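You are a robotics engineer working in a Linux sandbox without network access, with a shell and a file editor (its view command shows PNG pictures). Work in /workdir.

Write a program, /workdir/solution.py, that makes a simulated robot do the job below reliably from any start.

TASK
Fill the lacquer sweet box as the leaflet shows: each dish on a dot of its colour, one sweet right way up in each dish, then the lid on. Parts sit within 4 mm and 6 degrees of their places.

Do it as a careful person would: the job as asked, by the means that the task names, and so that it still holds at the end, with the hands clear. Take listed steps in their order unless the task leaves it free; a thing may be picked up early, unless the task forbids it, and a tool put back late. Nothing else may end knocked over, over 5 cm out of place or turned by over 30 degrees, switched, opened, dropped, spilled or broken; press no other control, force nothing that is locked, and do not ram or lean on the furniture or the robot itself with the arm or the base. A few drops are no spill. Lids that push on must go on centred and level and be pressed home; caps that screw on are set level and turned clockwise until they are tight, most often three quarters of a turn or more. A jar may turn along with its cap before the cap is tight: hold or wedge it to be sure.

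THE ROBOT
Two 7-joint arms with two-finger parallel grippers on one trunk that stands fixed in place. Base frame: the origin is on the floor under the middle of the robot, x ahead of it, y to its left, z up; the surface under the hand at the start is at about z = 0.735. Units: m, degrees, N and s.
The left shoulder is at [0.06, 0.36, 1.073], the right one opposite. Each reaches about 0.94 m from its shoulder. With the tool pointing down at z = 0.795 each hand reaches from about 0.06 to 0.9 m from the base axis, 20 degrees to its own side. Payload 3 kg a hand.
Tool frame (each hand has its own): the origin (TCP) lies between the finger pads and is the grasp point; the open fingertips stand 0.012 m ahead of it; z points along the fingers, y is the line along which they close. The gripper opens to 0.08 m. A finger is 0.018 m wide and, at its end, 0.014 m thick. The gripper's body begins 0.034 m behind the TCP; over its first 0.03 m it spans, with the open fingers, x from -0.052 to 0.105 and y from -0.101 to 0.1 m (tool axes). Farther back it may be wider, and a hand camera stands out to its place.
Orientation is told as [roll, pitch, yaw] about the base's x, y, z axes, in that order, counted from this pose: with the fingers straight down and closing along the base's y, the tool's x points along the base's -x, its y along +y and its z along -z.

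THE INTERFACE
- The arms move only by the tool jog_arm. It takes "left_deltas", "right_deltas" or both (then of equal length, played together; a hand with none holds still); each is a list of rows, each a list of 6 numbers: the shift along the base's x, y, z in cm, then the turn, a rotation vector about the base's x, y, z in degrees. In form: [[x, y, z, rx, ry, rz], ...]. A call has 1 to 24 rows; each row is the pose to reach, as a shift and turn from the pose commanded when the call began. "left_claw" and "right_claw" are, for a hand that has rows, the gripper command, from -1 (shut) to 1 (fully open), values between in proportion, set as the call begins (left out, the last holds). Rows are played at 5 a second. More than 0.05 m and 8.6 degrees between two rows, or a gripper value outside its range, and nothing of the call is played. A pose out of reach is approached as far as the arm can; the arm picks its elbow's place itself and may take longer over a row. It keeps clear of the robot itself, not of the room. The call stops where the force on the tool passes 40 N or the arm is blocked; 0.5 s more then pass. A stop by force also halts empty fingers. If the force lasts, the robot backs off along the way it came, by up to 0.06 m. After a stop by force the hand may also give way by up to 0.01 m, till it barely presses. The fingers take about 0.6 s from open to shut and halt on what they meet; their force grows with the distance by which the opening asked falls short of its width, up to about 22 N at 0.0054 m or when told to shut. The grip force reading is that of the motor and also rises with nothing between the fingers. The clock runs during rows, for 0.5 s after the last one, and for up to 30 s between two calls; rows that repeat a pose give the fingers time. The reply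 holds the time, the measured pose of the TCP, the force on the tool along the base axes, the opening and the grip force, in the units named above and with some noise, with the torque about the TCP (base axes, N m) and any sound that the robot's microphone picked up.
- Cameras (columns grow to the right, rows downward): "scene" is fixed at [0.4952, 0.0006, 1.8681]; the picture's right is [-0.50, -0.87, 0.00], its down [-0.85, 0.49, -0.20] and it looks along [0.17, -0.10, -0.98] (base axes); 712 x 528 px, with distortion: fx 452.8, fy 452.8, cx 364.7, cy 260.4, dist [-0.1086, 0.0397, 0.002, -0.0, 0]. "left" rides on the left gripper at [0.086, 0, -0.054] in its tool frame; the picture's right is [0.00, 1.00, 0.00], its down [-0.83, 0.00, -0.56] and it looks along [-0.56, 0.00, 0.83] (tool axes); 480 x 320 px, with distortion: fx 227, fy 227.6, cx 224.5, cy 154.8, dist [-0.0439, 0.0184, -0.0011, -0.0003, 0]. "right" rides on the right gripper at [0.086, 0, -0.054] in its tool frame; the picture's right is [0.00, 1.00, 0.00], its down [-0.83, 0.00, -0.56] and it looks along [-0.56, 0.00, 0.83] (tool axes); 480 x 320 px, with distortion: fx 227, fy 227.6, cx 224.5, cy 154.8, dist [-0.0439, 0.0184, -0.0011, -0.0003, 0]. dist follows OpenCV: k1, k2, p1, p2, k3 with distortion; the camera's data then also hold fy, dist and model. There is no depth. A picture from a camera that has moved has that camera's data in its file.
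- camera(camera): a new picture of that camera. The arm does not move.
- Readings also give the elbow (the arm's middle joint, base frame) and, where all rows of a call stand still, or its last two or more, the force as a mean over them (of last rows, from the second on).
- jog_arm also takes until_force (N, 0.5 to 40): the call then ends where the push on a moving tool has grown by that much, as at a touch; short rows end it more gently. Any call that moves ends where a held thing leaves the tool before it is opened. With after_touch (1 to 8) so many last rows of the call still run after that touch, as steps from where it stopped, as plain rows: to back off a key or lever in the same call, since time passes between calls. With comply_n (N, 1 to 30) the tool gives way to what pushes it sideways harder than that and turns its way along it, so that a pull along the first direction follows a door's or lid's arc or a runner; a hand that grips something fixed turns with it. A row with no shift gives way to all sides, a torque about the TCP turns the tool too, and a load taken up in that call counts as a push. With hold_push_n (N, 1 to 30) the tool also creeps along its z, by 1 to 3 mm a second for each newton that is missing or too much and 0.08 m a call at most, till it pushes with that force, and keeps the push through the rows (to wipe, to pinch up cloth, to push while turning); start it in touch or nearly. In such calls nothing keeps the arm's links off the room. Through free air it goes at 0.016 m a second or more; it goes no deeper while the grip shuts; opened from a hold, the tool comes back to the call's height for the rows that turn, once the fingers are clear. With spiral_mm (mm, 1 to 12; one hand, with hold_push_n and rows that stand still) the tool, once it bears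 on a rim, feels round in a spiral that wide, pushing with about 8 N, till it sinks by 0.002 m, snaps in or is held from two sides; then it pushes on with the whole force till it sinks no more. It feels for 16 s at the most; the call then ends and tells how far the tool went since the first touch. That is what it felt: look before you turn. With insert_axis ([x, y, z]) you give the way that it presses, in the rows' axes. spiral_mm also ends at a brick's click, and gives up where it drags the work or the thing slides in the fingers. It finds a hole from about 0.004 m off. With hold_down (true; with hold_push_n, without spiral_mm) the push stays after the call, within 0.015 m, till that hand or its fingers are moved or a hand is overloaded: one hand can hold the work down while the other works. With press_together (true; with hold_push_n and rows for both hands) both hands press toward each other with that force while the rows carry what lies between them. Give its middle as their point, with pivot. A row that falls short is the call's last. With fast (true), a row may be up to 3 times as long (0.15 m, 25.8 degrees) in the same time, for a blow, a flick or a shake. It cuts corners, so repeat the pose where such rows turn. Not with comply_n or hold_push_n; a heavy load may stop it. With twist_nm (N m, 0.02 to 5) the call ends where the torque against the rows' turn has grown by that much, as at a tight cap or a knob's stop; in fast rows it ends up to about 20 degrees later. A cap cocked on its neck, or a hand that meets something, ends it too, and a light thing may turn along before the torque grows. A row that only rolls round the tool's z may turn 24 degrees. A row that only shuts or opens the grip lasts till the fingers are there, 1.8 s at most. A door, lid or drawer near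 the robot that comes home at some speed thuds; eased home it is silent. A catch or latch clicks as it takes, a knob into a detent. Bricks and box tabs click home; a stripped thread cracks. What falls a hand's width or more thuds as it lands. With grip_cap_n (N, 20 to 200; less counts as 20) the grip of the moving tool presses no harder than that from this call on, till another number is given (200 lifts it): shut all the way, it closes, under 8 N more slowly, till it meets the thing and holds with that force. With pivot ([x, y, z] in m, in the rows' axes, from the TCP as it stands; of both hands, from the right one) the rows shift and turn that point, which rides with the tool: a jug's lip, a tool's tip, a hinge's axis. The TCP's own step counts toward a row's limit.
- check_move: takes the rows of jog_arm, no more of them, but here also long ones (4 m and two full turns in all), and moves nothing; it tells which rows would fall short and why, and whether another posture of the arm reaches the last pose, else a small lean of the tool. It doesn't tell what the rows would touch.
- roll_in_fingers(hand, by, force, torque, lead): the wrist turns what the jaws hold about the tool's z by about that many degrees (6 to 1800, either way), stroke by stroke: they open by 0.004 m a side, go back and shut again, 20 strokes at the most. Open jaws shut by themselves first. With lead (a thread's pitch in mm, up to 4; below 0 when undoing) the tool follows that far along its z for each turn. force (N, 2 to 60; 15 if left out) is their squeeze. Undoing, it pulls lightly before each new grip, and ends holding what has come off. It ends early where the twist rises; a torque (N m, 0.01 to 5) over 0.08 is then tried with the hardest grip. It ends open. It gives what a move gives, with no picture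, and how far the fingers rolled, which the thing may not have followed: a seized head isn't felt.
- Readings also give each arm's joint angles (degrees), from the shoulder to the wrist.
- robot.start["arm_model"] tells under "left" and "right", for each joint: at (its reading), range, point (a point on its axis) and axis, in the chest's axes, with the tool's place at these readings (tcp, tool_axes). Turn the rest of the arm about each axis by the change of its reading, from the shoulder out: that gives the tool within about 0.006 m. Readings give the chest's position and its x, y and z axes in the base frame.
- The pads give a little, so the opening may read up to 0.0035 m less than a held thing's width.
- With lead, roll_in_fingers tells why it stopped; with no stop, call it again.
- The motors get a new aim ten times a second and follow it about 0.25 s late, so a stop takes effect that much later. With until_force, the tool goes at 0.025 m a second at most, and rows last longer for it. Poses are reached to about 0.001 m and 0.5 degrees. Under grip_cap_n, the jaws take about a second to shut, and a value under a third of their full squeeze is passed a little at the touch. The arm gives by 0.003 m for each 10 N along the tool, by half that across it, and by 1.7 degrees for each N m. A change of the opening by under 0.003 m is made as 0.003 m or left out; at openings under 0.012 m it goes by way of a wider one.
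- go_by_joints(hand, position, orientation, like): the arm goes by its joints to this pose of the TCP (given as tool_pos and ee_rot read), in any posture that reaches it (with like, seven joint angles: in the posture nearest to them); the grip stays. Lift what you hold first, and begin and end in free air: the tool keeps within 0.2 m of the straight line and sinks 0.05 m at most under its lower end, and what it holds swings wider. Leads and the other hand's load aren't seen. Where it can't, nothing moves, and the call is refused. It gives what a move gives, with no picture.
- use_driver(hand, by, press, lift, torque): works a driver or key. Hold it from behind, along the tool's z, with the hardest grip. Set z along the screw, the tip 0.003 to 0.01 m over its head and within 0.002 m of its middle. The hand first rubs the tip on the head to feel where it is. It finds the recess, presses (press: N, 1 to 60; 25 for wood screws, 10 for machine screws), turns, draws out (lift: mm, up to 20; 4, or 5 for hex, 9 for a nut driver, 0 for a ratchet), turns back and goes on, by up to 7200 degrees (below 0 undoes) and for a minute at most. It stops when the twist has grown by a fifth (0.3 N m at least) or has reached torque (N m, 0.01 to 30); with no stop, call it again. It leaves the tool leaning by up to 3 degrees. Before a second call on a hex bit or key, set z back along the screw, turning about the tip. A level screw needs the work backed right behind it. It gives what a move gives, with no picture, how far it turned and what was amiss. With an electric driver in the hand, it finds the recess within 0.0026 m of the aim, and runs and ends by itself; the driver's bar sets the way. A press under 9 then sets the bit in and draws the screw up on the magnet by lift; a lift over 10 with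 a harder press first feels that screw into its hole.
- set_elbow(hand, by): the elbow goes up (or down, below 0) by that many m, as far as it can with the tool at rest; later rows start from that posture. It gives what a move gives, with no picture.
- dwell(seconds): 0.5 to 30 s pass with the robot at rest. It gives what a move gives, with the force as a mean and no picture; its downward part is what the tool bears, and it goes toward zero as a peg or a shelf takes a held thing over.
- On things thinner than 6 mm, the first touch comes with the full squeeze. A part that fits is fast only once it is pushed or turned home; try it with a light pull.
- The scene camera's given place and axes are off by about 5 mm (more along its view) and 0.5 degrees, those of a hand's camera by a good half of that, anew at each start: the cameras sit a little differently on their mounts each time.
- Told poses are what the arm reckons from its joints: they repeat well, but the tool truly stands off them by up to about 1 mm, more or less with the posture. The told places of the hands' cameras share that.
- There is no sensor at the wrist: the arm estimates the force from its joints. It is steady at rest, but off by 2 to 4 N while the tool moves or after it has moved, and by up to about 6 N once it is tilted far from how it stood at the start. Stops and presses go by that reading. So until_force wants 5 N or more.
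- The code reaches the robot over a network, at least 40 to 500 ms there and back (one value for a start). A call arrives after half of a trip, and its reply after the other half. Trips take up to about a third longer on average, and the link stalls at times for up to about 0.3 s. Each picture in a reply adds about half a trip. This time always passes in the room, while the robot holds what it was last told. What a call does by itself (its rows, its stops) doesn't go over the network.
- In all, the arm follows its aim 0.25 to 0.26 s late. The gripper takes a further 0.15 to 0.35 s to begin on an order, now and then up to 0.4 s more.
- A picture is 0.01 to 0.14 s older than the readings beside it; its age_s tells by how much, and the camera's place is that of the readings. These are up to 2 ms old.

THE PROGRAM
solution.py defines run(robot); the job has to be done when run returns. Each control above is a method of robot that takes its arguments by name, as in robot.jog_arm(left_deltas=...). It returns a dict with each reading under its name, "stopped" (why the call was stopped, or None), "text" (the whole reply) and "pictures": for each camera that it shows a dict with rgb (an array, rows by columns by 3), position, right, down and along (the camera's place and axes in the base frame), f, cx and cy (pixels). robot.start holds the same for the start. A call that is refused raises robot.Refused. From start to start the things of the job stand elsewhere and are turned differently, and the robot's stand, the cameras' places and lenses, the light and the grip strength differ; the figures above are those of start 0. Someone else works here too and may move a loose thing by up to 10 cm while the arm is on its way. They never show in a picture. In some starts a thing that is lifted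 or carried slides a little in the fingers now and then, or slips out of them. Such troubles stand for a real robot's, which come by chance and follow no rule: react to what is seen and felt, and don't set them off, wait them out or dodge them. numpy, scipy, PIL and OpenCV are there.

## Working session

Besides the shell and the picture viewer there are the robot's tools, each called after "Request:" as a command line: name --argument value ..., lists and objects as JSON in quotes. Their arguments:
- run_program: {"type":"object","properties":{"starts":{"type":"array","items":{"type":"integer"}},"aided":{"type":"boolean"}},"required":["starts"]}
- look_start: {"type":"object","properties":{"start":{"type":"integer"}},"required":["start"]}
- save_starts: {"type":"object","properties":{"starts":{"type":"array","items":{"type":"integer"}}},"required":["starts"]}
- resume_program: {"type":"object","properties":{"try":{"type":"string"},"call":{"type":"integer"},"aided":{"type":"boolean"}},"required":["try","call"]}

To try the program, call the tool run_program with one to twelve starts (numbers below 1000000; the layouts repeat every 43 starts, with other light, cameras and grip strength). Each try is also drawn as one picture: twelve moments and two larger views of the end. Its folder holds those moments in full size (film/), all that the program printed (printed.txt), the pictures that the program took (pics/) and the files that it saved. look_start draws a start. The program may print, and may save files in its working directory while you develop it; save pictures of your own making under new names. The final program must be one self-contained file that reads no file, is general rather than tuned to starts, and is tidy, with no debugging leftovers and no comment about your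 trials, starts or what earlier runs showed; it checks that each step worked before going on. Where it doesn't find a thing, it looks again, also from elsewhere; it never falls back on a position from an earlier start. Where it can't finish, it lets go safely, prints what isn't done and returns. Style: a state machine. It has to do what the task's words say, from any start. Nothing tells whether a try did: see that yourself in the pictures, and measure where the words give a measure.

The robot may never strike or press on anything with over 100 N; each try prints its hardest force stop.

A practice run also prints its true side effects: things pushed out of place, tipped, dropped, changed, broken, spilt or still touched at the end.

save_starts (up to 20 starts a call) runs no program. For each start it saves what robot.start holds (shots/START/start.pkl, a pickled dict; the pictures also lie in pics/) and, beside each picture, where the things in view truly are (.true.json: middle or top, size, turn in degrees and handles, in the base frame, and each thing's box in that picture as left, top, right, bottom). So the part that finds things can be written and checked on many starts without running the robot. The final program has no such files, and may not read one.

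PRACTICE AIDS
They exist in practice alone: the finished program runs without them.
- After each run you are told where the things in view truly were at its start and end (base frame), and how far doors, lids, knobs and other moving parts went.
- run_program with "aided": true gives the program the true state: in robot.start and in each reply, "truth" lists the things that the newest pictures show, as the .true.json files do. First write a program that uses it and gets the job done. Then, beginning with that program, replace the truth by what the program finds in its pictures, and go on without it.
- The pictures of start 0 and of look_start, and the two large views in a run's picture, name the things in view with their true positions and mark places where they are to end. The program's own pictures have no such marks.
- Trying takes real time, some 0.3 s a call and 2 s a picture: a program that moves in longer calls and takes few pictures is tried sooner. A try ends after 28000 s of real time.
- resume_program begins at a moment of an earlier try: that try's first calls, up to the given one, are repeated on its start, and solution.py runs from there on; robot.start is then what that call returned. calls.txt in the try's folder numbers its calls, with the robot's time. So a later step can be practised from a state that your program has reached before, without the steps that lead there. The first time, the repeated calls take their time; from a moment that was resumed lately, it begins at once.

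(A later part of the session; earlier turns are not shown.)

View /tmp/a.png

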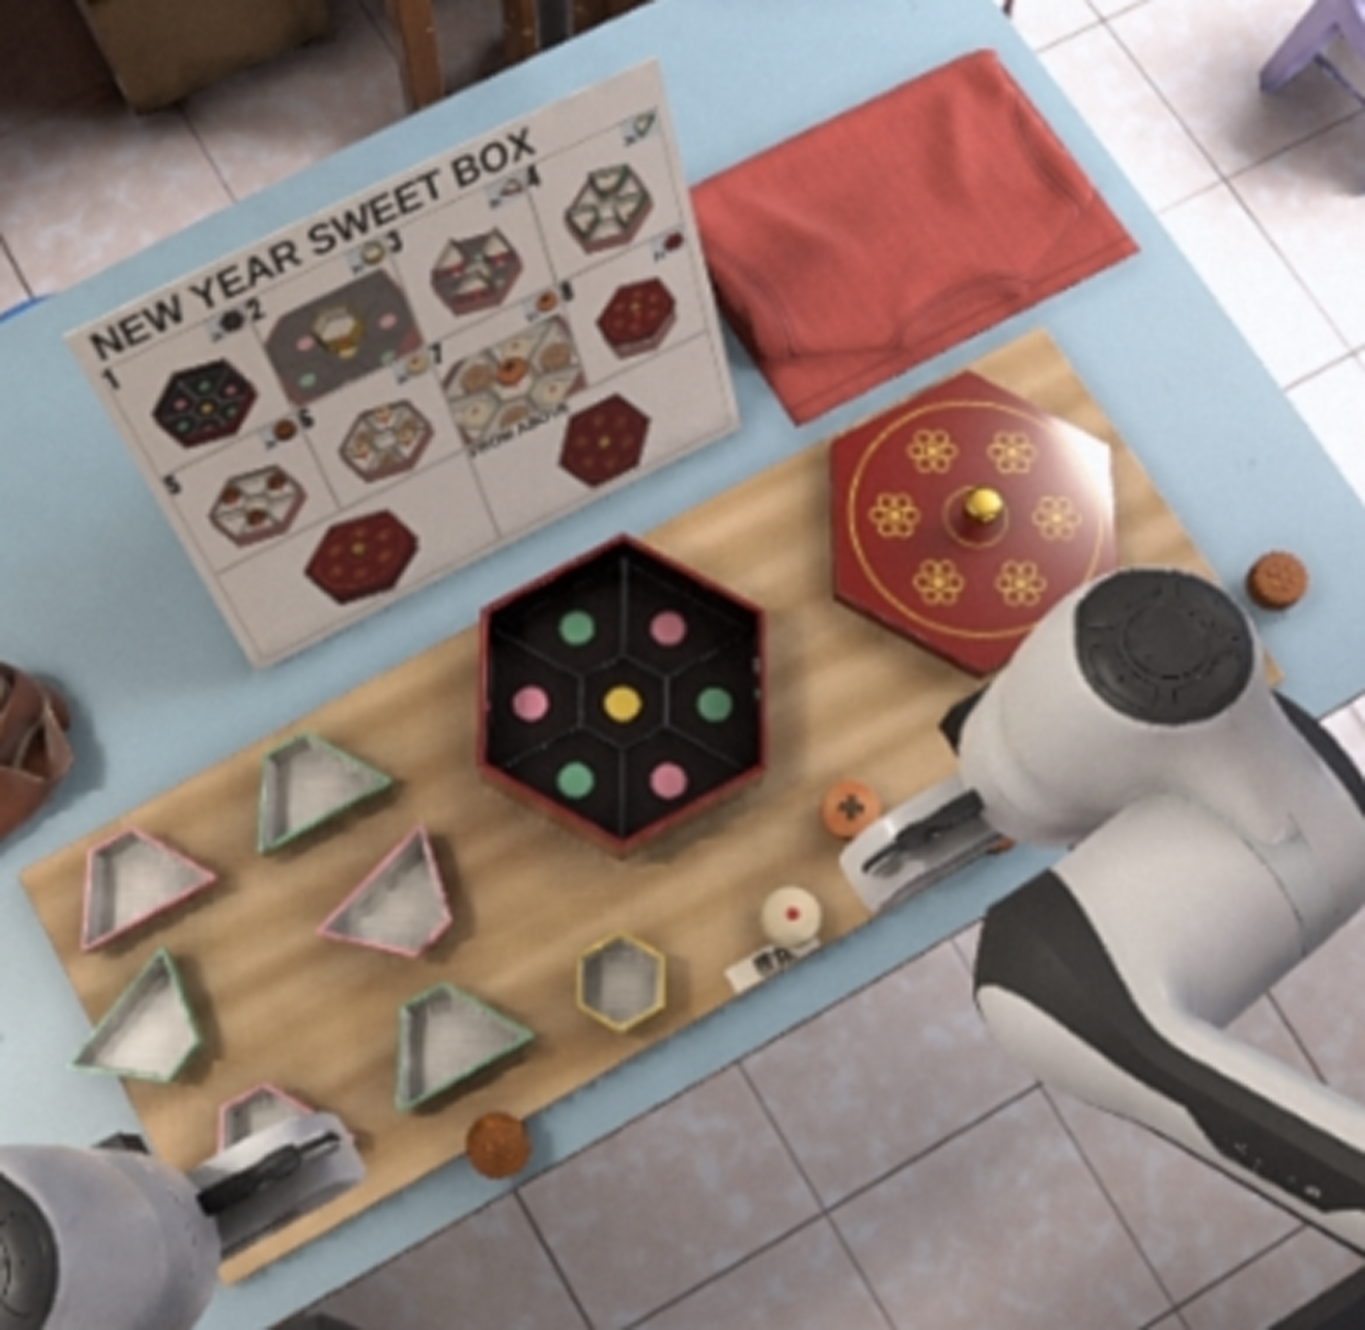

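```bash
cd /workdir; python3 -c "
import cv2, numpy as np
for b in range(2):
  ims=[cv2.imread(f'shots/{i}/pics/000_scene.png') for i in range(1+b*6,7+b*6)]
  cv2.imwrite(f'/tmp/m{b}.png',np.vstack([np.hstack([cv2.resize(i,(712,528)) for i in ims[r*2:r*2+2]]) for r in range(3)]))
"
python3 -c "
import json
for i in range(20):
    print('---',i, open(f'shots/{i}/pics/000_scene.json').read()[:200])
    T={}
    for c in ['scene','left','right']:
        for t in json.load(open(f'shots/{i}/pics/000_{c}.true.json'))['things']:
            T[(t['name'],tuple(t['centre']))]=t
    for k in sorted(T):
        t=T[k]; print('  ',t['name'],t['centre'],t['size'],t['yaw'],t['tilt'],t['foot_top_z'], {a:b for a,b in t.items() if a not in ('name','centre','size','yaw','tilt','foot_top_z','box')} or '')
" | head -230
```

```text
--- 0 {"position": [0.4952, 0.0006, 1.8681], "right": [-0.4954, -0.8687, 0.0], "down": [-0.8511, 0.4854, -0.2], "along": [0.1738, -0.0991, -0.9798], "f": 452.8, "cx": 364.7, "cy": 260.4, "fy": 452.8, "dist"
   dried persimmon [0.645, -0.282, 0.757] [0.044, 0.044, 0.021] -124.0 0 [0.747, 0.768] 
   green fan dish [0.646, 0.05, 0.761] [0.11, 0.065, 0.028] -90.0 0 [0.747, 0.775] 
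   green fan dish [0.749, 0.23, 0.761] [0.11, 0.065, 0.028] 113.0 0 [0.747, 0.775] 
   green fan dish [0.856, 0.05, 0.761] [0.11, 0.065, 0.028] -90.0 0 [0.747, 0.775] 
   lacquer lid [0.792, -0.485, 0.768] [0.253, 0.219, 0.043] -90.0 0 [0.747, 0.79] 
   mooncake [0.562, 0.055, 0.756] [0.042, 0.042, 0.024] -63.0 31 [0.731, 0.781] 
   mooncake [0.585, -0.368, 0.759] [0.042, 0.042, 0.024] 12.0 0 [0.747, 0.771] 
   mooncake [0.638, -0.669, 0.747] [0.042, 0.042, 0.024] -49.0 0 [0.735, 0.759] 
   pink fan dish [0.646, 0.192, 0.761] [0.11, 0.065, 0.028] -90.0 0 [0.747, 0.775] 
   pink fan dish [0.74, 0.033, 0.761] [0.11, 0.065, 0.028] 108.0 0 [0.747, 0.775] 
   pink fan dish [0.856, 0.192, 0.761] [0.11, 0.065, 0.028] -90.0 0 [0.747, 0.775] 
   sweet box board [0.74, -0.18, 0.741] [0.9, 0.34, 0.012] -90.0 0 [0.735, 0.747] 
   white pastry [0.599, -0.204, 0.759] [0.045, 0.045, 0.025] 126.0 0 [0.747, 0.772] 
   white pastry [0.611, -0.6, 0.759] [0.045, 0.045, 0.025] -13.0 0 [0.747, 0.772] 
   white pastry [0.622, -0.447, 0.759] [0.045, 0.045, 0.025] -90.0 0 [0.747, 0.772] 
   yellow six-sided dish [0.618, -0.075, 0.761] [0.071, 0.061, 0.028] -90.0 0 [0.747, 0.775] 
--- 1 {"position": [0.1015, -1.0779, 1.7499], "right": [0.8742, -0.4855, 0.0], "down": [-0.3396, -0.6116, -0.7146], "along": [0.3469, 0.6247, -0.6996], "f": 647.7, "cx": 364.7, "cy": 260.4, "fy": 647.7, "di
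   dried persimmon [0.522, -0.251, 0.757] [0.044, 0.044, 0.021] -90.0 0 [0.747, 0.768] 
   green fan dish [0.553, 0.121, 0.761] [0.11, 0.065, 0.028] -87.0 0 [0.747, 0.775] 
   green fan dish [0.651, 0.242, 0.761] [0.11, 0.065, 0.028] -90.0 0 [0.747, 0.775] 
   green fan dish [0.756, 0.054, 0.761] [0.11, 0.065, 0.028] -12.0 0 [0.747, 0.775] 
   lacquer lid [0.692, -0.435, 0.768] [0.253, 0.219, 0.043] -90.0 0 [0.747, 0.79] 
   mooncake [0.459, -0.183, 0.755] [0.042, 0.042, 0.024] 113.0 26 [0.732, 0.778] 
   mooncake [0.522, -0.324, 0.759] [0.042, 0.042, 0.024] -90.0 0 [0.747, 0.771] 
   mooncake [0.531, -0.591, 0.755] [0.042, 0.042, 0.024] -178.0 26 [0.735, 0.776] 
   pink fan dish [0.552, 0.3, 0.761] [0.11, 0.065, 0.028] -114.0 0 [0.747, 0.775] 
   pink fan dish [0.651, 0.1, 0.761] [0.11, 0.065, 0.028] -90.0 0 [0.747, 0.775] 
   pink fan dish [0.756, 0.242, 0.761] [0.11, 0.065, 0.028] -90.0 0 [0.747, 0.775] 
   sweet box board [0.64, -0.13, 0.741] [0.9, 0.34, 0.012] -90.0 0 [0.735, 0.747] 
   white pastry [0.451, -0.442, 0.753] [0.045, 0.045, 0.025] -104.0 22 [0.731, 0.775] 
   white pastry [0.456, -0.273, 0.754] [0.045, 0.045, 0.025] 85.0 27 [0.732, 0.776] 
   white pastry [0.483, -0.108, 0.759] [0.045, 0.045, 0.025] 132.0 0 [0.747, 0.772] 
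   yellow six-sided dish [0.518, -0.025, 0.761] [0.071, 0.061, 0.028] -90.0 0 [0.747, 0.775] 
--- 2 {"position": [0.0889, -1.2157, 1.748], "right": [0.8565, -0.5162, 0.0], "down": [-0.3436, -0.5701, -0.7462], "along": [0.3852, 0.6391, -0.6657], "f": 647.7, "cx": 364.7, "cy": 260.4, "fy": 647.7, "dis
   dried persimmon [0.482, -0.446, 0.757] [0.044, 0.044, 0.021] 55.0 0 [0.747, 0.768] 
   green fan dish [0.53, -0.053, 0.761] [0.11, 0.065, 0.028] 135.0 0 [0.747, 0.775] 
   green fan dish [0.651, 0.092, 0.761] [0.11, 0.065, 0.028] -90.0 0 [0.747, 0.775] 
   green fan dish [0.75, -0.08, 0.761] [0.11, 0.065, 0.028] -79.0 0 [0.747, 0.775] 
   lacquer lid [0.692, -0.585, 0.768] [0.253, 0.219, 0.043] -90.0 0 [0.747, 0.79] 
   mooncake [0.453, -0.525, 0.754] [0.042, 0.042, 0.024] 126.0 21 [0.732, 0.775] 
   mooncake [0.473, -0.688, 0.759] [0.042, 0.042, 0.024] -84.0 0 [0.747, 0.771] 
   mooncake [0.549, -0.323, 0.759] [0.042, 0.042, 0.024] 172.0 0 [0.747, 0.771] 
   pink fan dish [0.546, 0.092, 0.761] [0.11, 0.065, 0.028] -90.0 0 [0.747, 0.775] 
   pink fan dish [0.651, -0.05, 0.761] [0.11, 0.065, 0.028] -90.0 0 [0.747, 0.775] 
   pink fan dish [0.756, 0.092, 0.761] [0.11, 0.065, 0.028] -90.0 0 [0.747, 0.775] 
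   sweet box board [0.64, -0.28, 0.741] [0.9, 0.34, 0.012] -90.0 0 [0.735, 0.747] 
   white pastry [0.522, -0.547, 0.759] [0.045, 0.045, 0.025] -90.0 0 [0.747, 0.772] 
   white pastry [0.543, -0.26, 0.759] [0.045, 0.045, 0.025] 169.0 0 [0.747, 0.772] 
   white pastry [0.599, -0.761, 0.747] [0.045, 0.045, 0.025] -171.0 0 [0.735, 0.76] 
   yellow six-sided dish [0.518, -0.175, 0.761] [0.071, 0.061, 0.028] -90.0 0 [0.747, 0.775] 
--- 3 {"position": [0.29, -0.7471, 1.6239], "right": [0.8041, -0.5944, 0.0], "down": [-0.4601, -0.6224, -0.6332], "along": [0.3764, 0.5092, -0.774], "f": 453.9, "cx": 364.7, "cy": 260.4, "fy": 453.9, "dist"
   dried persimmon [0.553, -0.311, 0.751] [0.044, 0.044, 0.021] -56.0 25 [0.728, 0.773] 
   green fan dish [0.636, 0.102, 0.761] [0.11, 0.065, 0.028] 86.0 0 [0.747, 0.775] 
   green fan dish [0.751, 0.242, 0.761] [0.11, 0.065, 0.028] -90.0 0 [0.747, 0.775] 
   green fan dish [0.856, 0.1, 0.761] [0.11, 0.065, 0.028] -90.0 0 [0.747, 0.775] 
   lacquer lid [0.792, -0.435, 0.768] [0.253, 0.219, 0.043] -90.0 0 [0.747, 0.79] 
   mooncake [0.574, -0.17, 0.759] [0.042, 0.042, 0.024] -2.0 0 [0.747, 0.771] 
   mooncake [0.631, -0.34, 0.759] [0.042, 0.042, 0.024] -1.0 0 [0.747, 0.771] 
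   mooncake [0.637, -0.484, 0.759] [0.042, 0.042, 0.024] 176.0 0 [0.747, 0.771] 
   pink fan dish [0.646, 0.242, 0.761] [0.11, 0.065, 0.028] -90.0 0 [0.747, 0.775] 
   pink fan dish [0.751, 0.1, 0.761] [0.11, 0.065, 0.028] -90.0 0 [0.747, 0.775] 
   pink fan dish [0.856, 0.242, 0.761] [0.11, 0.065, 0.028] -90.0 0 [0.747, 0.775] 
   sweet box board [0.74, -0.13, 0.741] [0.9, 0.34, 0.012] -90.0 0 [0.735, 0.747] 
   white pastry [0.555, -0.6, 0.747] [0.045, 0.045, 0.025] 128.0 0 [0.735, 0.76] 
   white pastry [0.622, -0.397, 0.759] [0.045, 0.045, 0.025] -90.0 0 [0.747, 0.772] 
   white pastry [0.649, -0.205, 0.759] [0.045, 0.045, 0.025] -51.0 0 [0.747, 0.772] 
   yellow six-sided dish [0.58, -0.086, 0.761] [0.071, 0.061, 0.028] 174.0 0 [0.747, 0.775] 
--- 4 {"position": [0.2482, -1.2932, 1.6099], "right": [0.9139, -0.4059, 0.0], "down": [-0.2314, -0.521, -0.8216], "along": [0.3334, 0.7509, -0.5701], "f": 647.7, "cx": 364.7, "cy": 260.4, "fy": 647.7, "dis
   dried persimmon [0.648, -0.362, 0.757] [0.044, 0.044, 0.021] 179.0 0 [0.747, 0.768] 
   green fan dish [0.646, 0.0, 0.761] [0.11, 0.065, 0.028] -90.0 0 [0.747, 0.775] 
   green fan dish [0.751, 0.142, 0.761] [0.11, 0.065, 0.028] -90.0 0 [0.747, 0.775] 
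   green fan dish [0.856, 0.0, 0.761] [0.11, 0.065, 0.028] -90.0 0 [0.747, 0.775] 
   lacquer lid [0.792, -0.535, 0.768] [0.253, 0.219, 0.043] -90.0 0 [0.747, 0.79] 
   mooncake [0.579, -0.281, 0.759] [0.042, 0.042, 0.024] -145.0 0 [0.747, 0.771] 
   mooncake [0.628, -0.611, 0.759] [0.042, 0.042, 0.024] -15.0 0 [0.747, 0.771] 
   mooncake [0.64, -0.434, 0.759] [0.042, 0.042, 0.024] -117.0 0 [0.747, 0.771] 
   pink fan dish [0.633, 0.142, 0.761] [0.11, 0.065, 0.028] -157.0 0 [0.747, 0.775] 
   pink fan dish [0.751, 0.0, 0.761] [0.11, 0.065, 0.028] -90.0 0 [0.747, 0.775] 
   pink fan dish [0.856, 0.142, 0.761] [0.11, 0.065, 0.028] -90.0 0 [0.747, 0.775] 
   sweet box board [0.74, -0.23, 0.741] [0.9, 0.34, 0.012] -90.0 0 [0.735, 0.747] 
   white pastry [0.554, -0.605, 0.753] [0.045, 0.045, 0.025] -114.0 25 [0.73, 0.777] 
   white pastry [0.622, -0.205, 0.759] [0.045, 0.045, 0.025] -90.0 0 [0.747, 0.772] 
   white pastry [0.623, -0.51, 0.759] [0.045, 0.045, 0.025] -45.0 0 [0.747, 0.772] 
   yellow six-sided dish [0.618, -0.125, 0.761] [0.071, 0.061, 0.028] -90.0 0 [0.747, 0.775] 
--- 5 {"position": [0.3253, -1.0961, 1.8364], "right": [0.9273, -0.3743, 0.0], "down": [-0.2739, -0.6787, -0.6814], "along": [0.2551, 0.6319, -0.7319], "f": 612.0, "cx": 364.7, "cy": 260.4, "fy": 612.1, "di
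   dried persimmon [0.622, -0.301, 0.757] [0.044, 0.044, 0.021] -90.0 0 [0.747, 0.768] 
   green fan dish [0.646, 0.05, 0.761] [0.11, 0.065, 0.028] -90.0 0 [0.747, 0.775] 
   green fan dish [0.751, 0.192, 0.761] [0.11, 0.065, 0.028] -90.0 0 [0.747, 0.775] 
   green fan dish [0.856, 0.05, 0.761] [0.11, 0.065, 0.028] -90.0 0 [0.747, 0.775] 
   lacquer lid [0.792, -0.485, 0.768] [0.253, 0.219, 0.043] -90.0 0 [0.747, 0.79] 
   mooncake [0.559, -0.222, 0.755] [0.042, 0.042, 0.024] 107.0 26 [0.733, 0.777] 
   mooncake [0.563, -0.39, 0.757] [0.042, 0.042, 0.024] 91.0 36 [0.735, 0.779] 
   mooncake [0.584, -0.625, 0.759] [0.042, 0.042, 0.024] 60.0 0 [0.747, 0.771] 
   pink fan dish [0.648, 0.24, 0.761] [0.11, 0.065, 0.028] 79.0 0 [0.747, 0.775] 
   pink fan dish [0.751, 0.05, 0.761] [0.11, 0.065, 0.028] -90.0 0 [0.747, 0.775] 
   pink fan dish [0.856, 0.192, 0.761] [0.11, 0.065, 0.028] -90.0 0 [0.747, 0.775] 
   sweet box board [0.74, -0.18, 0.741] [0.9, 0.34, 0.012] -90.0 0 [0.735, 0.747] 
   white pastry [0.573, -0.518, 0.759] [0.045, 0.045, 0.025] 145.0 0 [0.747, 0.772] 
   white pastry [0.622, -0.155, 0.759] [0.045, 0.045, 0.025] -90.0 0 [0.747, 0.772] 
   white pastry [0.634, -0.371, 0.759] [0.045, 0.045, 0.025] 80.0 0 [0.747, 0.772] 
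   yellow six-sided dish [0.618, -0.075, 0.761] [0.071, 0.061, 0.028] -90.0 0 [0.747, 0.775] 
--- 6 {"position": [0.255, -0.9635, 1.4272], "right": [0.8864, -0.4629, 0.0], "down": [-0.2925, -0.5603, -0.7749], "along": [0.3587, 0.6869, -0.632], "f": 472.4, "cx": 364.7, "cy": 260.4, "fy": 472.4, "dist
   dried persimmon [0.589, -0.173, 0.757] [0.044, 0.044, 0.021] 134.0 0 [0.747, 0.768] 
   green fan dish [0.596, 0.05, 0.761] [0.11, 0.065, 0.028] -90.0 0 [0.747, 0.775] 
   green fan dish [0.701, 0.192, 0.761] [0.11, 0.065, 0.028] -90.0 0 [0.747, 0.775] 
   green fan dish [0.806, 0.05, 0.761] [0.11, 0.065, 0.028] -90.0 0 [0.747, 0.775] 
   lacquer lid [0.742, -0.485, 0.768] [0.253, 0.219, 0.043] -90.0 0 [0.747, 0.79] 
   mooncake [0.505, -0.336, 0.754] [0.042, 0.042, 0.024] 94.0 22 [0.734, 0.773] 
   mooncake [0.507, -0.431, 0.754] [0.042, 0.042, 0.024] -101.0 24 [0.733, 0.775] 
   mooncake [0.531, -0.521, 0.759] [0.042, 0.042, 0.024] -159.0 0 [0.747, 0.771] 
   pink fan dish [0.598, 0.262, 0.761] [0.11, 0.065, 0.028] -73.0 0 [0.747, 0.775] 
   pink fan dish [0.701, 0.05, 0.761] [0.11, 0.065, 0.028] -90.0 0 [0.747, 0.775] 
   pink fan dish [0.806, 0.192, 0.761] [0.11, 0.065, 0.028] -90.0 0 [0.747, 0.775] 
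   sweet box board [0.69, -0.18, 0.741] [0.9, 0.34, 0.012] -90.0 0 [0.735, 0.747] 
   white pastry [0.507, -0.658, 0.747] [0.045, 0.045, 0.025] -137.0 0 [0.735, 0.76] 
   white pastry [0.508, -0.221, 0.754] [0.045, 0.045, 0.025] -165.0 30 [0.73, 0.779] 
   white pastry [0.572, -0.447, 0.759] [0.045, 0.045, 0.025] -90.0 0 [0.747, 0.772] 
   yellow six-sided dish [0.568, -0.075, 0.761] [0.071, 0.061, 0.028] -90.0 0 [0.747, 0.775] 
--- 7 {"position": [0.0904, -1.1297, 1.7467], "right": [0.8656, -0.5008, 0.0], "down": [-0.3322, -0.5743, -0.7482], "along": [0.3747, 0.6476, -0.6635], "f": 647.7, "cx": 364.7, "cy": 260.4, "fy": 647.7, "di
   dried persimmon [0.482, -0.148, 0.757] [0.044, 0.044, 0.021] -10.0 0 [0.747, 0.768] 
   green fan dish [0.546, 0.05, 0.761] [0.11, 0.065, 0.028] -90.0 0 [0.747, 0.775] 
   green fan dish [0.651, 0.192, 0.761] [0.11, 0.065, 0.028] -90.0 0 [0.747, 0.775] 
   green fan dish [0.756, 0.05, 0.761] [0.11, 0.065, 0.028] -90.0 0 [0.747, 0.775] 
   lacquer lid [0.692, -0.485, 0.768] [0.253, 0.219, 0.043] -90.0 0 [0.747, 0.79] 
   mooncake [0.462, -0.384, 0.756] [0.042, 0.042, 0.024] 121.0 32 [0.73, 0.782] 
   mooncake [0.495, -0.616, 0.759] [0.042, 0.042, 0.024] 116.0 0 [0.747, 0.771] 
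   mooncake [0.536, -0.327, 0.759] [0.042, 0.042, 0.024] -172.0 0 [0.747, 0.771] 
   pink fan dish [0.546, 0.192, 0.761] [0.11, 0.065, 0.028] -90.0 0 [0.747, 0.775] 
   pink fan dish [0.651, 0.05, 0.761] [0.11, 0.065, 0.028] -90.0 0 [0.747, 0.775] 
   pink fan dish [0.756, 0.192, 0.761] [0.11, 0.065, 0.028] -90.0 0 [0.747, 0.775] 
   sweet box board [0.64, -0.18, 0.741] [0.9, 0.34, 0.012] -90.0 0 [0.735, 0.747] 
   white pastry [0.455, -0.304, 0.754] [0.045, 0.045, 0.025] -82.0 26 [0.731, 0.776] 
   white pastry [0.522, -0.52, 0.759] [0.045, 0.045, 0.025] -90.0 0 [0.747, 0.772] 
   white pastry [0.522, -0.447, 0.759] [0.045, 0.045, 0.025] -90.0 0 [0.747, 0.772] 
   yellow six-sided dish [0.518, -0.075, 0.761] [0.071, 0.061, 0.028] -90.0 0 [0.747, 0.775] 
--- 8 {"position": [-0.1618, -1.5363, 1.7984], "right": [0.8345, -0.551, 0.0], "down": [-0.3083, -0.467, -0.8287], "along": [0.4566, 0.6916, -0.5596], "f": 647.7, "cx": 364.7, "cy": 260.4, "fy": 647.7, "dis
   dried persimmon [0.507, -0.039, 0.752] [0.044, 0.044, 0.021] -52.0 30 [0.727, 0.776] 
   green fan dish [0.596, 0.0, 0.761] [0.11, 0.065, 0.028] -90.0 0 [0.747, 0.775] 
   green fan dish [0.701, 0.142, 0.761] [0.11, 0.065, 0.028] -90.0 0 [0.747, 0.775] 
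   green fan dish [0.806, 0.0, 0.761] [0.11, 0.065, 0.028] -90.0 0 [0.747, 0.775] 
   lacquer lid [0.742, -0.535, 0.768] [0.253, 0.219, 0.043] -90.0 0 [0.747, 0.79] 
   mooncake [0.512, -0.693, 0.754] [0.042, 0.042, 0.024] -21.0 22 [0.733, 0.774] 
   mooncake [0.525, -0.44, 0.759] [0.042, 0.042, 0.024] 157.0 0 [0.747, 0.771] 
   mooncake [0.592, -0.436, 0.759] [0.042, 0.042, 0.024] -13.0 0 [0.747, 0.771] 
   pink fan dish [0.597, 0.157, 0.761] [0.11, 0.065, 0.028] -105.0 0 [0.747, 0.775] 
   pink fan dish [0.7, -0.018, 0.761] [0.11, 0.065, 0.028] 72.0 0 [0.747, 0.775] 
   pink fan dish [0.823, 0.152, 0.761] [0.11, 0.065, 0.028] -88.0 0 [0.747, 0.775] 
   sweet box board [0.69, -0.23, 0.741] [0.9, 0.34, 0.012] -90.0 0 [0.735, 0.747] 
   white pastry [0.522, -0.592, 0.759] [0.045, 0.045, 0.025] -24.0 0 [0.747, 0.772] 
   white pastry [0.527, -0.507, 0.759] [0.045, 0.045, 0.025] -81.0 0 [0.747, 0.772] 
   white pastry [0.588, -0.209, 0.759] [0.045, 0.045, 0.025] -104.0 0 [0.747, 0.772] 
   yellow six-sided dish [0.568, -0.125, 0.761] [0.071, 0.061, 0.028] -90.0 0 [0.747, 0.775] 
--- 9 {"position": [0.3225, -1.2288, 1.7348], "right": [0.9409, -0.3387, 0.0], "down": [-0.2285, -0.6348, -0.7382], "along": [0.25, 0.6945, -0.6746], "f": 627.7, "cx": 364.7, "cy": 260.4, "fy": 627.8, "dist
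   dried persimmon [0.577, -0.312, 0.757] [0.044, 0.044, 0.021] 172.0 0 [0.747, 0.768] 
   green fan dish [0.596, 0.0, 0.761] [0.11, 0.065, 0.028] -90.0 0 [0.747, 0.775] 
   green fan dish [0.701, 0.142, 0.761] [0.11, 0.065, 0.028] -90.0 0 [0.747, 0.775] 
   green fan dish [0.806, 0.0, 0.761] [0.11, 0.065, 0.028] -90.0 0 [0.747, 0.775] 
   lacquer lid [0.742, -0.535, 0.768] [0.253, 0.219, 0.043] -90.0 0 [0.747, 0.79] 
   mooncake [0.507, -0.314, 0.754] [0.042, 0.042, 0.024] -158.0 23 [0.733, 0.776] 
   mooncake [0.566, -0.422, 0.759] [0.042, 0.042, 0.024] -30.0 0 [0.747, 0.771] 
   mooncake [0.575, -0.688, 0.756] [0.042, 0.042, 0.024] 4.0 31 [0.734, 0.778] 
   pink fan dish [0.585, 0.157, 0.761] [0.11, 0.065, 0.028] -59.0 0 [0.747, 0.775] 
   pink fan dish [0.701, 0.0, 0.761] [0.11, 0.065, 0.028] -90.0 0 [0.747, 0.775] 
   pink fan dish [0.806, 0.142, 0.761] [0.11, 0.065, 0.028] -90.0 0 [0.747, 0.775] 
   sweet box board [0.69, -0.23, 0.741] [0.9, 0.34, 0.012] -90.0 0 [0.735, 0.747] 
   white pastry [0.548, -0.616, 0.759] [0.045, 0.045, 0.025] 161.0 0 [0.747, 0.772] 
   white pastry [0.572, -0.497, 0.759] [0.045, 0.045, 0.025] -90.0 0 [0.747, 0.772] 
   white pastry [0.597, -0.217, 0.759] [0.045, 0.045, 0.025] 101.0 0 [0.747, 0.772] 
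   yellow six-sided dish [0.568, -0.125, 0.761] [0.071, 0.061, 0.028] -90.0 0 [0.747, 0.775] 
--- 10 {"position": [0.2435, 0.2787, 1.6773], "right": [-0.6106, -0.792, 0.0], "down": [-0.6382, 0.492, -0.5922], "along": [0.469, -0.3616, -0.8058], "f": 607.5, "cx": 364.7, "cy": 260.4, "fy": 607.5, "dist"
   dried persimmon [0.559, -0.001, 0.752] [0.044, 0.044, 0.021] -176.0 35 [0.73, 0.774] 
   green fan dish [0.646, 0.1, 0.761] [0.11, 0.065, 0.028] -90.0 0 [0.747, 0.775] 
   green fan dish [0.751, 0.242, 0.761] [0.11, 0.065, 0.028] -90.0 0 [0.747, 0.775] 
   green fan dish [0.856, 0.1, 0.761] [0.11, 0.065, 0.028] -90.0 0 [0.747, 0.775] 
   lacquer lid [0.792, -0.435, 0.768] [0.253, 0.219, 0.043] -90.0 0 [0.747, 0.79] 
   mooncake [0.553, -0.21, 0.754] [0.042, 0.042, 0.024] -135.0 20 [0.732, 0.775] 
   mooncake [0.559, -0.566, 0.755] [0.042, 0.042, 0.024] 70.0 26 [0.732, 0.778] 
   mooncake [0.644, -0.182, 0.759] [0.042, 0.042, 0.024] 165.0 0 [0.747, 0.771] 
   pink fan dish [0.646, 0.242, 0.761] [0.11, 0.065, 0.028] -90.0 0 [0.747, 0.775] 
   pink fan dish [0.751, 0.1, 0.761] [0.11, 0.065, 0.028] -90.0 0 [0.747, 0.775] 
   pink fan dish [0.856, 0.242, 0.761] [0.11, 0.065, 0.028] -90.0 0 [0.747, 0.775] 
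   sweet box board [0.74, -0.13, 0.741] [0.9, 0.34, 0.012] -90.0 0 [0.735, 0.747] 
   white pastry [0.556, -0.478, 0.754] [0.045, 0.045, 0.025] 141.0 28 [0.728, 0.78] 
   white pastry [0.573, -0.354, 0.759] [0.045, 0.045, 0.025] -10.0 0 [0.747, 0.772] 
   white pastry [0.622, -0.105, 0.759] [0.045, 0.045, 0.025] -90.0 0 [0.747, 0.772] 
   yellow six-sided dish [0.643, -0.019, 0.761] [0.071, 0.061, 0.028] -1.0 0 [0.747, 0.775] 
--- 11 {"position": [0.0306, -0.7771, 1.4376], "right": [0.6902, -0.7236, 0.0], "down": [-0.4403, -0.42, -0.7936], "along": [0.5743, 0.5477, -0.6085], "f": 529.0, "cx": 364.7, "cy": 260.4, "fy": 529.0, "dist
   dried persimmon [0.572, -0.251, 0.757] [0.044, 0.044, 0.021] -90.0 0 [0.747, 0.768] 
   green fan dish [0.596, 0.1, 0.761] [0.11, 0.065, 0.028] -90.0 0 [0.747, 0.775] 
   green fan dish [0.701, 0.242, 0.761] [0.11, 0.065, 0.028] -90.0 0 [0.747, 0.775] 
   green fan dish [0.806, 0.1, 0.761] [0.11, 0.065, 0.028] -90.0 0 [0.747, 0.775] 
   lacquer lid [0.742, -0.435, 0.768] [0.253, 0.219, 0.043] -90.0 0 [0.747, 0.79] 
   lacquer sweet box [0.748, -0.13, 0.77] [0.238, 0.206, 0.046] -90.0 0 [0.747, 0.793] 
   mooncake [0.505, -0.313, 0.754] [0.042, 0.042, 0.024] 73.0 22 [0.733, 0.775] 
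   mooncake [0.531, -0.182, 0.759] [0.042, 0.042, 0.024] -41.0 0 [0.747, 0.771] 
   mooncake [0.578, -0.493, 0.759] [0.042, 0.042, 0.024] 148.0 0 [0.747, 0.771] 
   pink fan dish [0.577, 0.276, 0.761] [0.11, 0.065, 0.028] -167.0 0 [0.747, 0.775] 
   pink fan dish [0.701, 0.1, 0.761] [0.11, 0.065, 0.028] -90.0 0 [0.747, 0.775] 
   pink fan dish [0.806, 0.242, 0.761] [0.11, 0.065, 0.028] -90.0 0 [0.747, 0.775] 
   white pastry [0.528, -0.619, 0.747] [0.045, 0.045, 0.025] 72.0 0 [0.735, 0.76] 
   white pastry [0.572, -0.397, 0.759] [0.045, 0.045, 0.025] -90.0 0 [0.747, 0.772] 
   white pastry [0.572, -0.105, 0.759] [0.045, 0.045, 0.025] -90.0 0 [0.747, 0.772] 
   yellow six-sided dish [0.568, -0.025, 0.761] [0.071, 0.061, 0.028] -90.0 0 [0.747, 0.775] 
--- 12 {"position": [0.2699, -0.9484, 1.9036], "right": [0.8581, -0.5135, 0.0], "down": [-0.3994, -0.6674, -0.6286], "along": [0.3228, 0.5394, -0.7777], "f": 590.1, "cx": 364.7, "cy": 260.4, "fy": 590.1, "di
   dried persimmon [0.553, -0.186, 0.751] [0.044, 0.044, 0.021] 178.0 25 [0.732, 0.77] 
   green fan dish [0.646, 0.1, 0.761] [0.11, 0.065, 0.028] -90.0 0 [0.747, 0.775] 
   green fan dish [0.751, 0.242, 0.761] [0.11, 0.065, 0.028] -90.0 0 [0.747, 0.775] 
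   green fan dish [0.856, 0.1, 0.761] [0.11, 0.065, 0.028] -90.0 0 [0.747, 0.775] 
   lacquer lid [0.792, -0.435, 0.768] [0.253, 0.219, 0.043] -90.0 0 [0.747, 0.79] 
   mooncake [0.58, -0.593, 0.754] [0.042, 0.042, 0.024] 35.0 24 [0.732, 0.777] 
   mooncake [0.6, -0.299, 0.759] [0.042, 0.042, 0.024] -1.0 0 [0.747, 0.771] 
   mooncake [0.631, -0.141, 0.759] [0.042, 0.042, 0.024] 145.0 0 [0.747, 0.771] 
   pink fan dish [0.629, 0.278, 0.761] [0.11, 0.065, 0.028] 157.0 0 [0.747, 0.775] 
   pink fan dish [0.751, 0.1, 0.761] [0.11, 0.065, 0.028] -90.0 0 [0.747, 0.775] 
   pink fan dish [0.856, 0.242, 0.761] [0.11, 0.065, 0.028] -90.0 0 [0.747, 0.775] 
   sweet box board [0.74, -0.13, 0.741] [0.9, 0.34, 0.012] -90.0 0 [0.735, 0.747] 
   white pastry [0.552, -0.392, 0.753] [0.045, 0.045, 0.025] 94.0 23 [0.732, 0.774] 
   white pastry [0.559, 0.148, 0.755] [0.045, 0.045, 0.025] 112.0 33 [0.728, 0.781] 
   white pastry [0.622, -0.47, 0.759] [0.045, 0.045, 0.025] -90.0 0 [0.747, 0.772] 
   yellow six-sided dish [0.618, -0.025, 0.761] [0.071, 0.061, 0.028] -90.0 0 [0.747, 0.775] 
--- 13 {"position": [0.1369, -0.8342, 1.4719], "right": [0.8005, -0.5994, 0.0], "down": [-0.4043, -0.54, -0.7381], "along": [0.4424, 0.5909, -0.6746], "f": 516.7, "cx": 364.7, "cy": 260.4, "fy": 516.8, "dist
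   dried persimmon [0.487, -0.261, 0.757] [0.044, 0.044, 0.021] -164.0 0 [0.747, 0.768] 
   green fan dish [0.546, 0.1, 0.761] [0.11, 0.065, 0.028] -90.0 0 [0.747, 0.775] 
   green fan dish [0.651, 0.242, 0.761] [0.11, 0.065, 0.028] -90.0 0 [0.747, 0.775] 
   green fan dish [0.756, 0.1, 0.761] [0.11, 0.065, 0.028] -90.0 0 [0.747, 0.775] 
   lacquer lid [0.692, -0.435, 0.768] [0.253, 0.219, 0.043] -90.0 0 [0.747, 0.79] 
   mooncake [0.456, -0.367, 0.754] [0.042, 0.042, 0.024] -113.0 23 [0.732, 0.776] 
   mooncake [0.457, -0.589, 0.754] [0.042, 0.042, 0.024] 173.0 21 [0.732, 0.775] 
   mooncake [0.497, -0.187, 0.759] [0.042, 0.042, 0.024] 121.0 0 [0.747, 0.771] Exception ignored on flushing sys.stdout:
BrokenPipeError: [Errno 32] Broken pipe
```

View /tmp/m0.png

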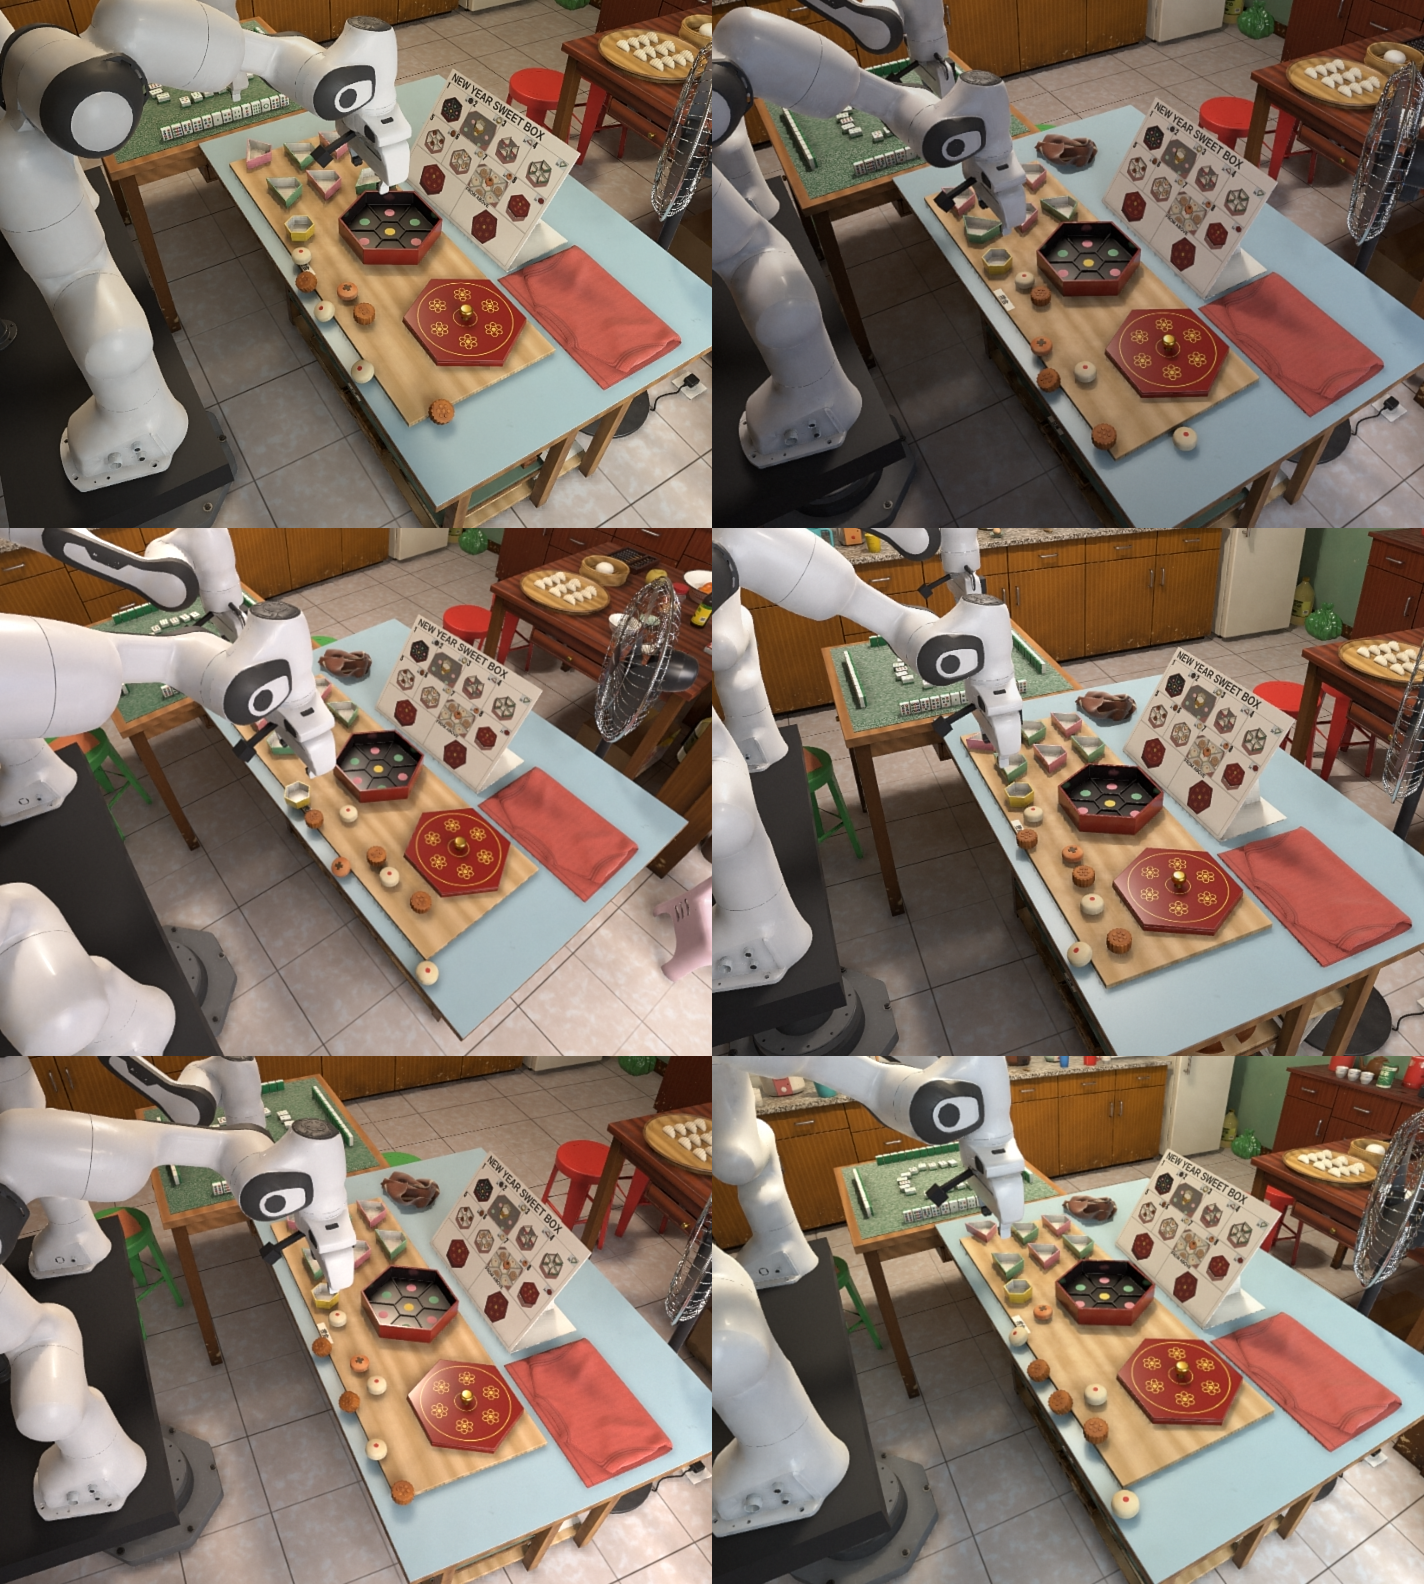

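Request:
save_starts --starts '[20,21,22,23,24,25,26,27,28,29,30,31,32,33,34,35,36,37,38,39]'

```text
shots/20: start.pkl, pics/000_scene.true.json, pics/000_right.true.json, pics/000_left.true.json
shots/21: start.pkl, pics/000_scene.true.json, pics/000_right.true.json, pics/000_left.true.json
shots/22: start.pkl, pics/000_scene.true.json, pics/000_right.true.json, pics/000_left.true.json
shots/23: start.pkl, pics/000_scene.true.json, pics/000_right.true.json, pics/000_left.true.json
shots/24: start.pkl, pics/000_scene.true.json, pics/000_right.true.json, pics/000_left.true.json
shots/25: start.pkl, pics/000_scene.true.json, pics/000_right.true.json, pics/000_left.true.json
shots/26: start.pkl, pics/000_scene.true.json, pics/000_right.true.json, pics/000_left.true.json
shots/27: start.pkl, pics/000_scene.true.json, pics/000_right.true.json, pics/000_left.true.json
shots/28: start.pkl, pics/000_scene.true.json, pics/000_right.true.json, pics/000_left.true.json
shots/29: start.pkl, pics/000_scene.true.json, pics/000_right.true.json, pics/000_left.true.json
shots/30: start.pkl, pics/000_scene.true.json, pics/000_right.true.json, pics/000_left.true.json
shots/31: start.pkl, pics/000_scene.true.json, pics/000_right.true.json, pics/000_left.true.json
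shots/32: start.pkl, pics/000_scene.true.json, pics/000_right.true.json, pics/000_left.true.json
shots/33: start.pkl, pics/000_scene.true.json, pics/000_right.true.json, pics/000_left.true.json
shots/34: start.pkl, pics/000_scene.true.json, pics/000_right.true.json, pics/000_left.true.json
shots/35: start.pkl, pics/000_scene.true.json, pics/000_right.true.json, pics/000_left.true.json
shots/36: start.pkl, pics/000_scene.true.json, pics/000_right.true.json, pics/000_left.true.json
shots/37: start.pkl, pics/000_scene.true.json, pics/000_right.true.json, pics/000_left.true.json
shots/38: start.pkl, pics/000_scene.true.json, pics/000_right.true.json, pics/000_left.true.json
shots/39: start.pkl, pics/000_scene.true.json, pics/000_right.true.json, pics/000_left.true.json
```

Request:
save_starts --starts '[40,41,42,43,44]'

```text
shots/40: start.pkl, pics/000_scene.true.json, pics/000_right.true.json, pics/000_left.true.json
shots/41: start.pkl, pics/000_scene.true.json, pics/000_right.true.json, pics/000_left.true.json
shots/42: start.pkl, pics/000_scene.true.json, pics/000_right.true.json, pics/000_left.true.json
shots/43: start.pkl, pics/000_scene.true.json, pics/000_right.true.json, pics/000_left.true.json
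shots/44: start.pkl, pics/000_scene.true.json, pics/000_right.true.json, pics/000_left.true.json
```

Request:
look_start --start 11

```text
clock: 0.0
left_tool_pos: [0.588, 0.2319, 1.0474]
left_ee_rot: [0.0, -0.1, -0.1]
left_ft_force: [0.0, 0.0, 0.0]
left_ft_torque: [0.0, 0.0, 0.0]
left_opening: 0.08
left_finger_force: 0.0
left_joint angles: [8.5, 0.6, 5.1, 121.5, -0.1, 57.8, 13.6]
left_elbow: [0.1433, 0.3401, 1.3879]
right_tool_pos: [0.6491, -0.2365, 1.0139]
right_ee_rot: [0.0, 0.0, 0.1]
right_ft_force: [0.0, 0.0, 0.0]
right_ft_torque: [0.0, 0.0, 0.0]
right_opening: 0.08
right_finger_force: 0.0
right_joint angles: [7.3, 12.4, 4.8, 111.1, -1.2, 56.6, 12.6]
right_elbow: [0.2057, -0.3338, 1.3638]
chest position: [0.0, -0.0002, 1.0731]
chest axes: [[1.0, -0.0002, 0.0], [0.0002, 1.0, 0.0], [0.0, 0.0, 1.0]]
pictures: runs/004_start11/pics/000_scene.png, runs/004_start11/pics/000_right.png, runs/004_start11/pics/000_left.png
```

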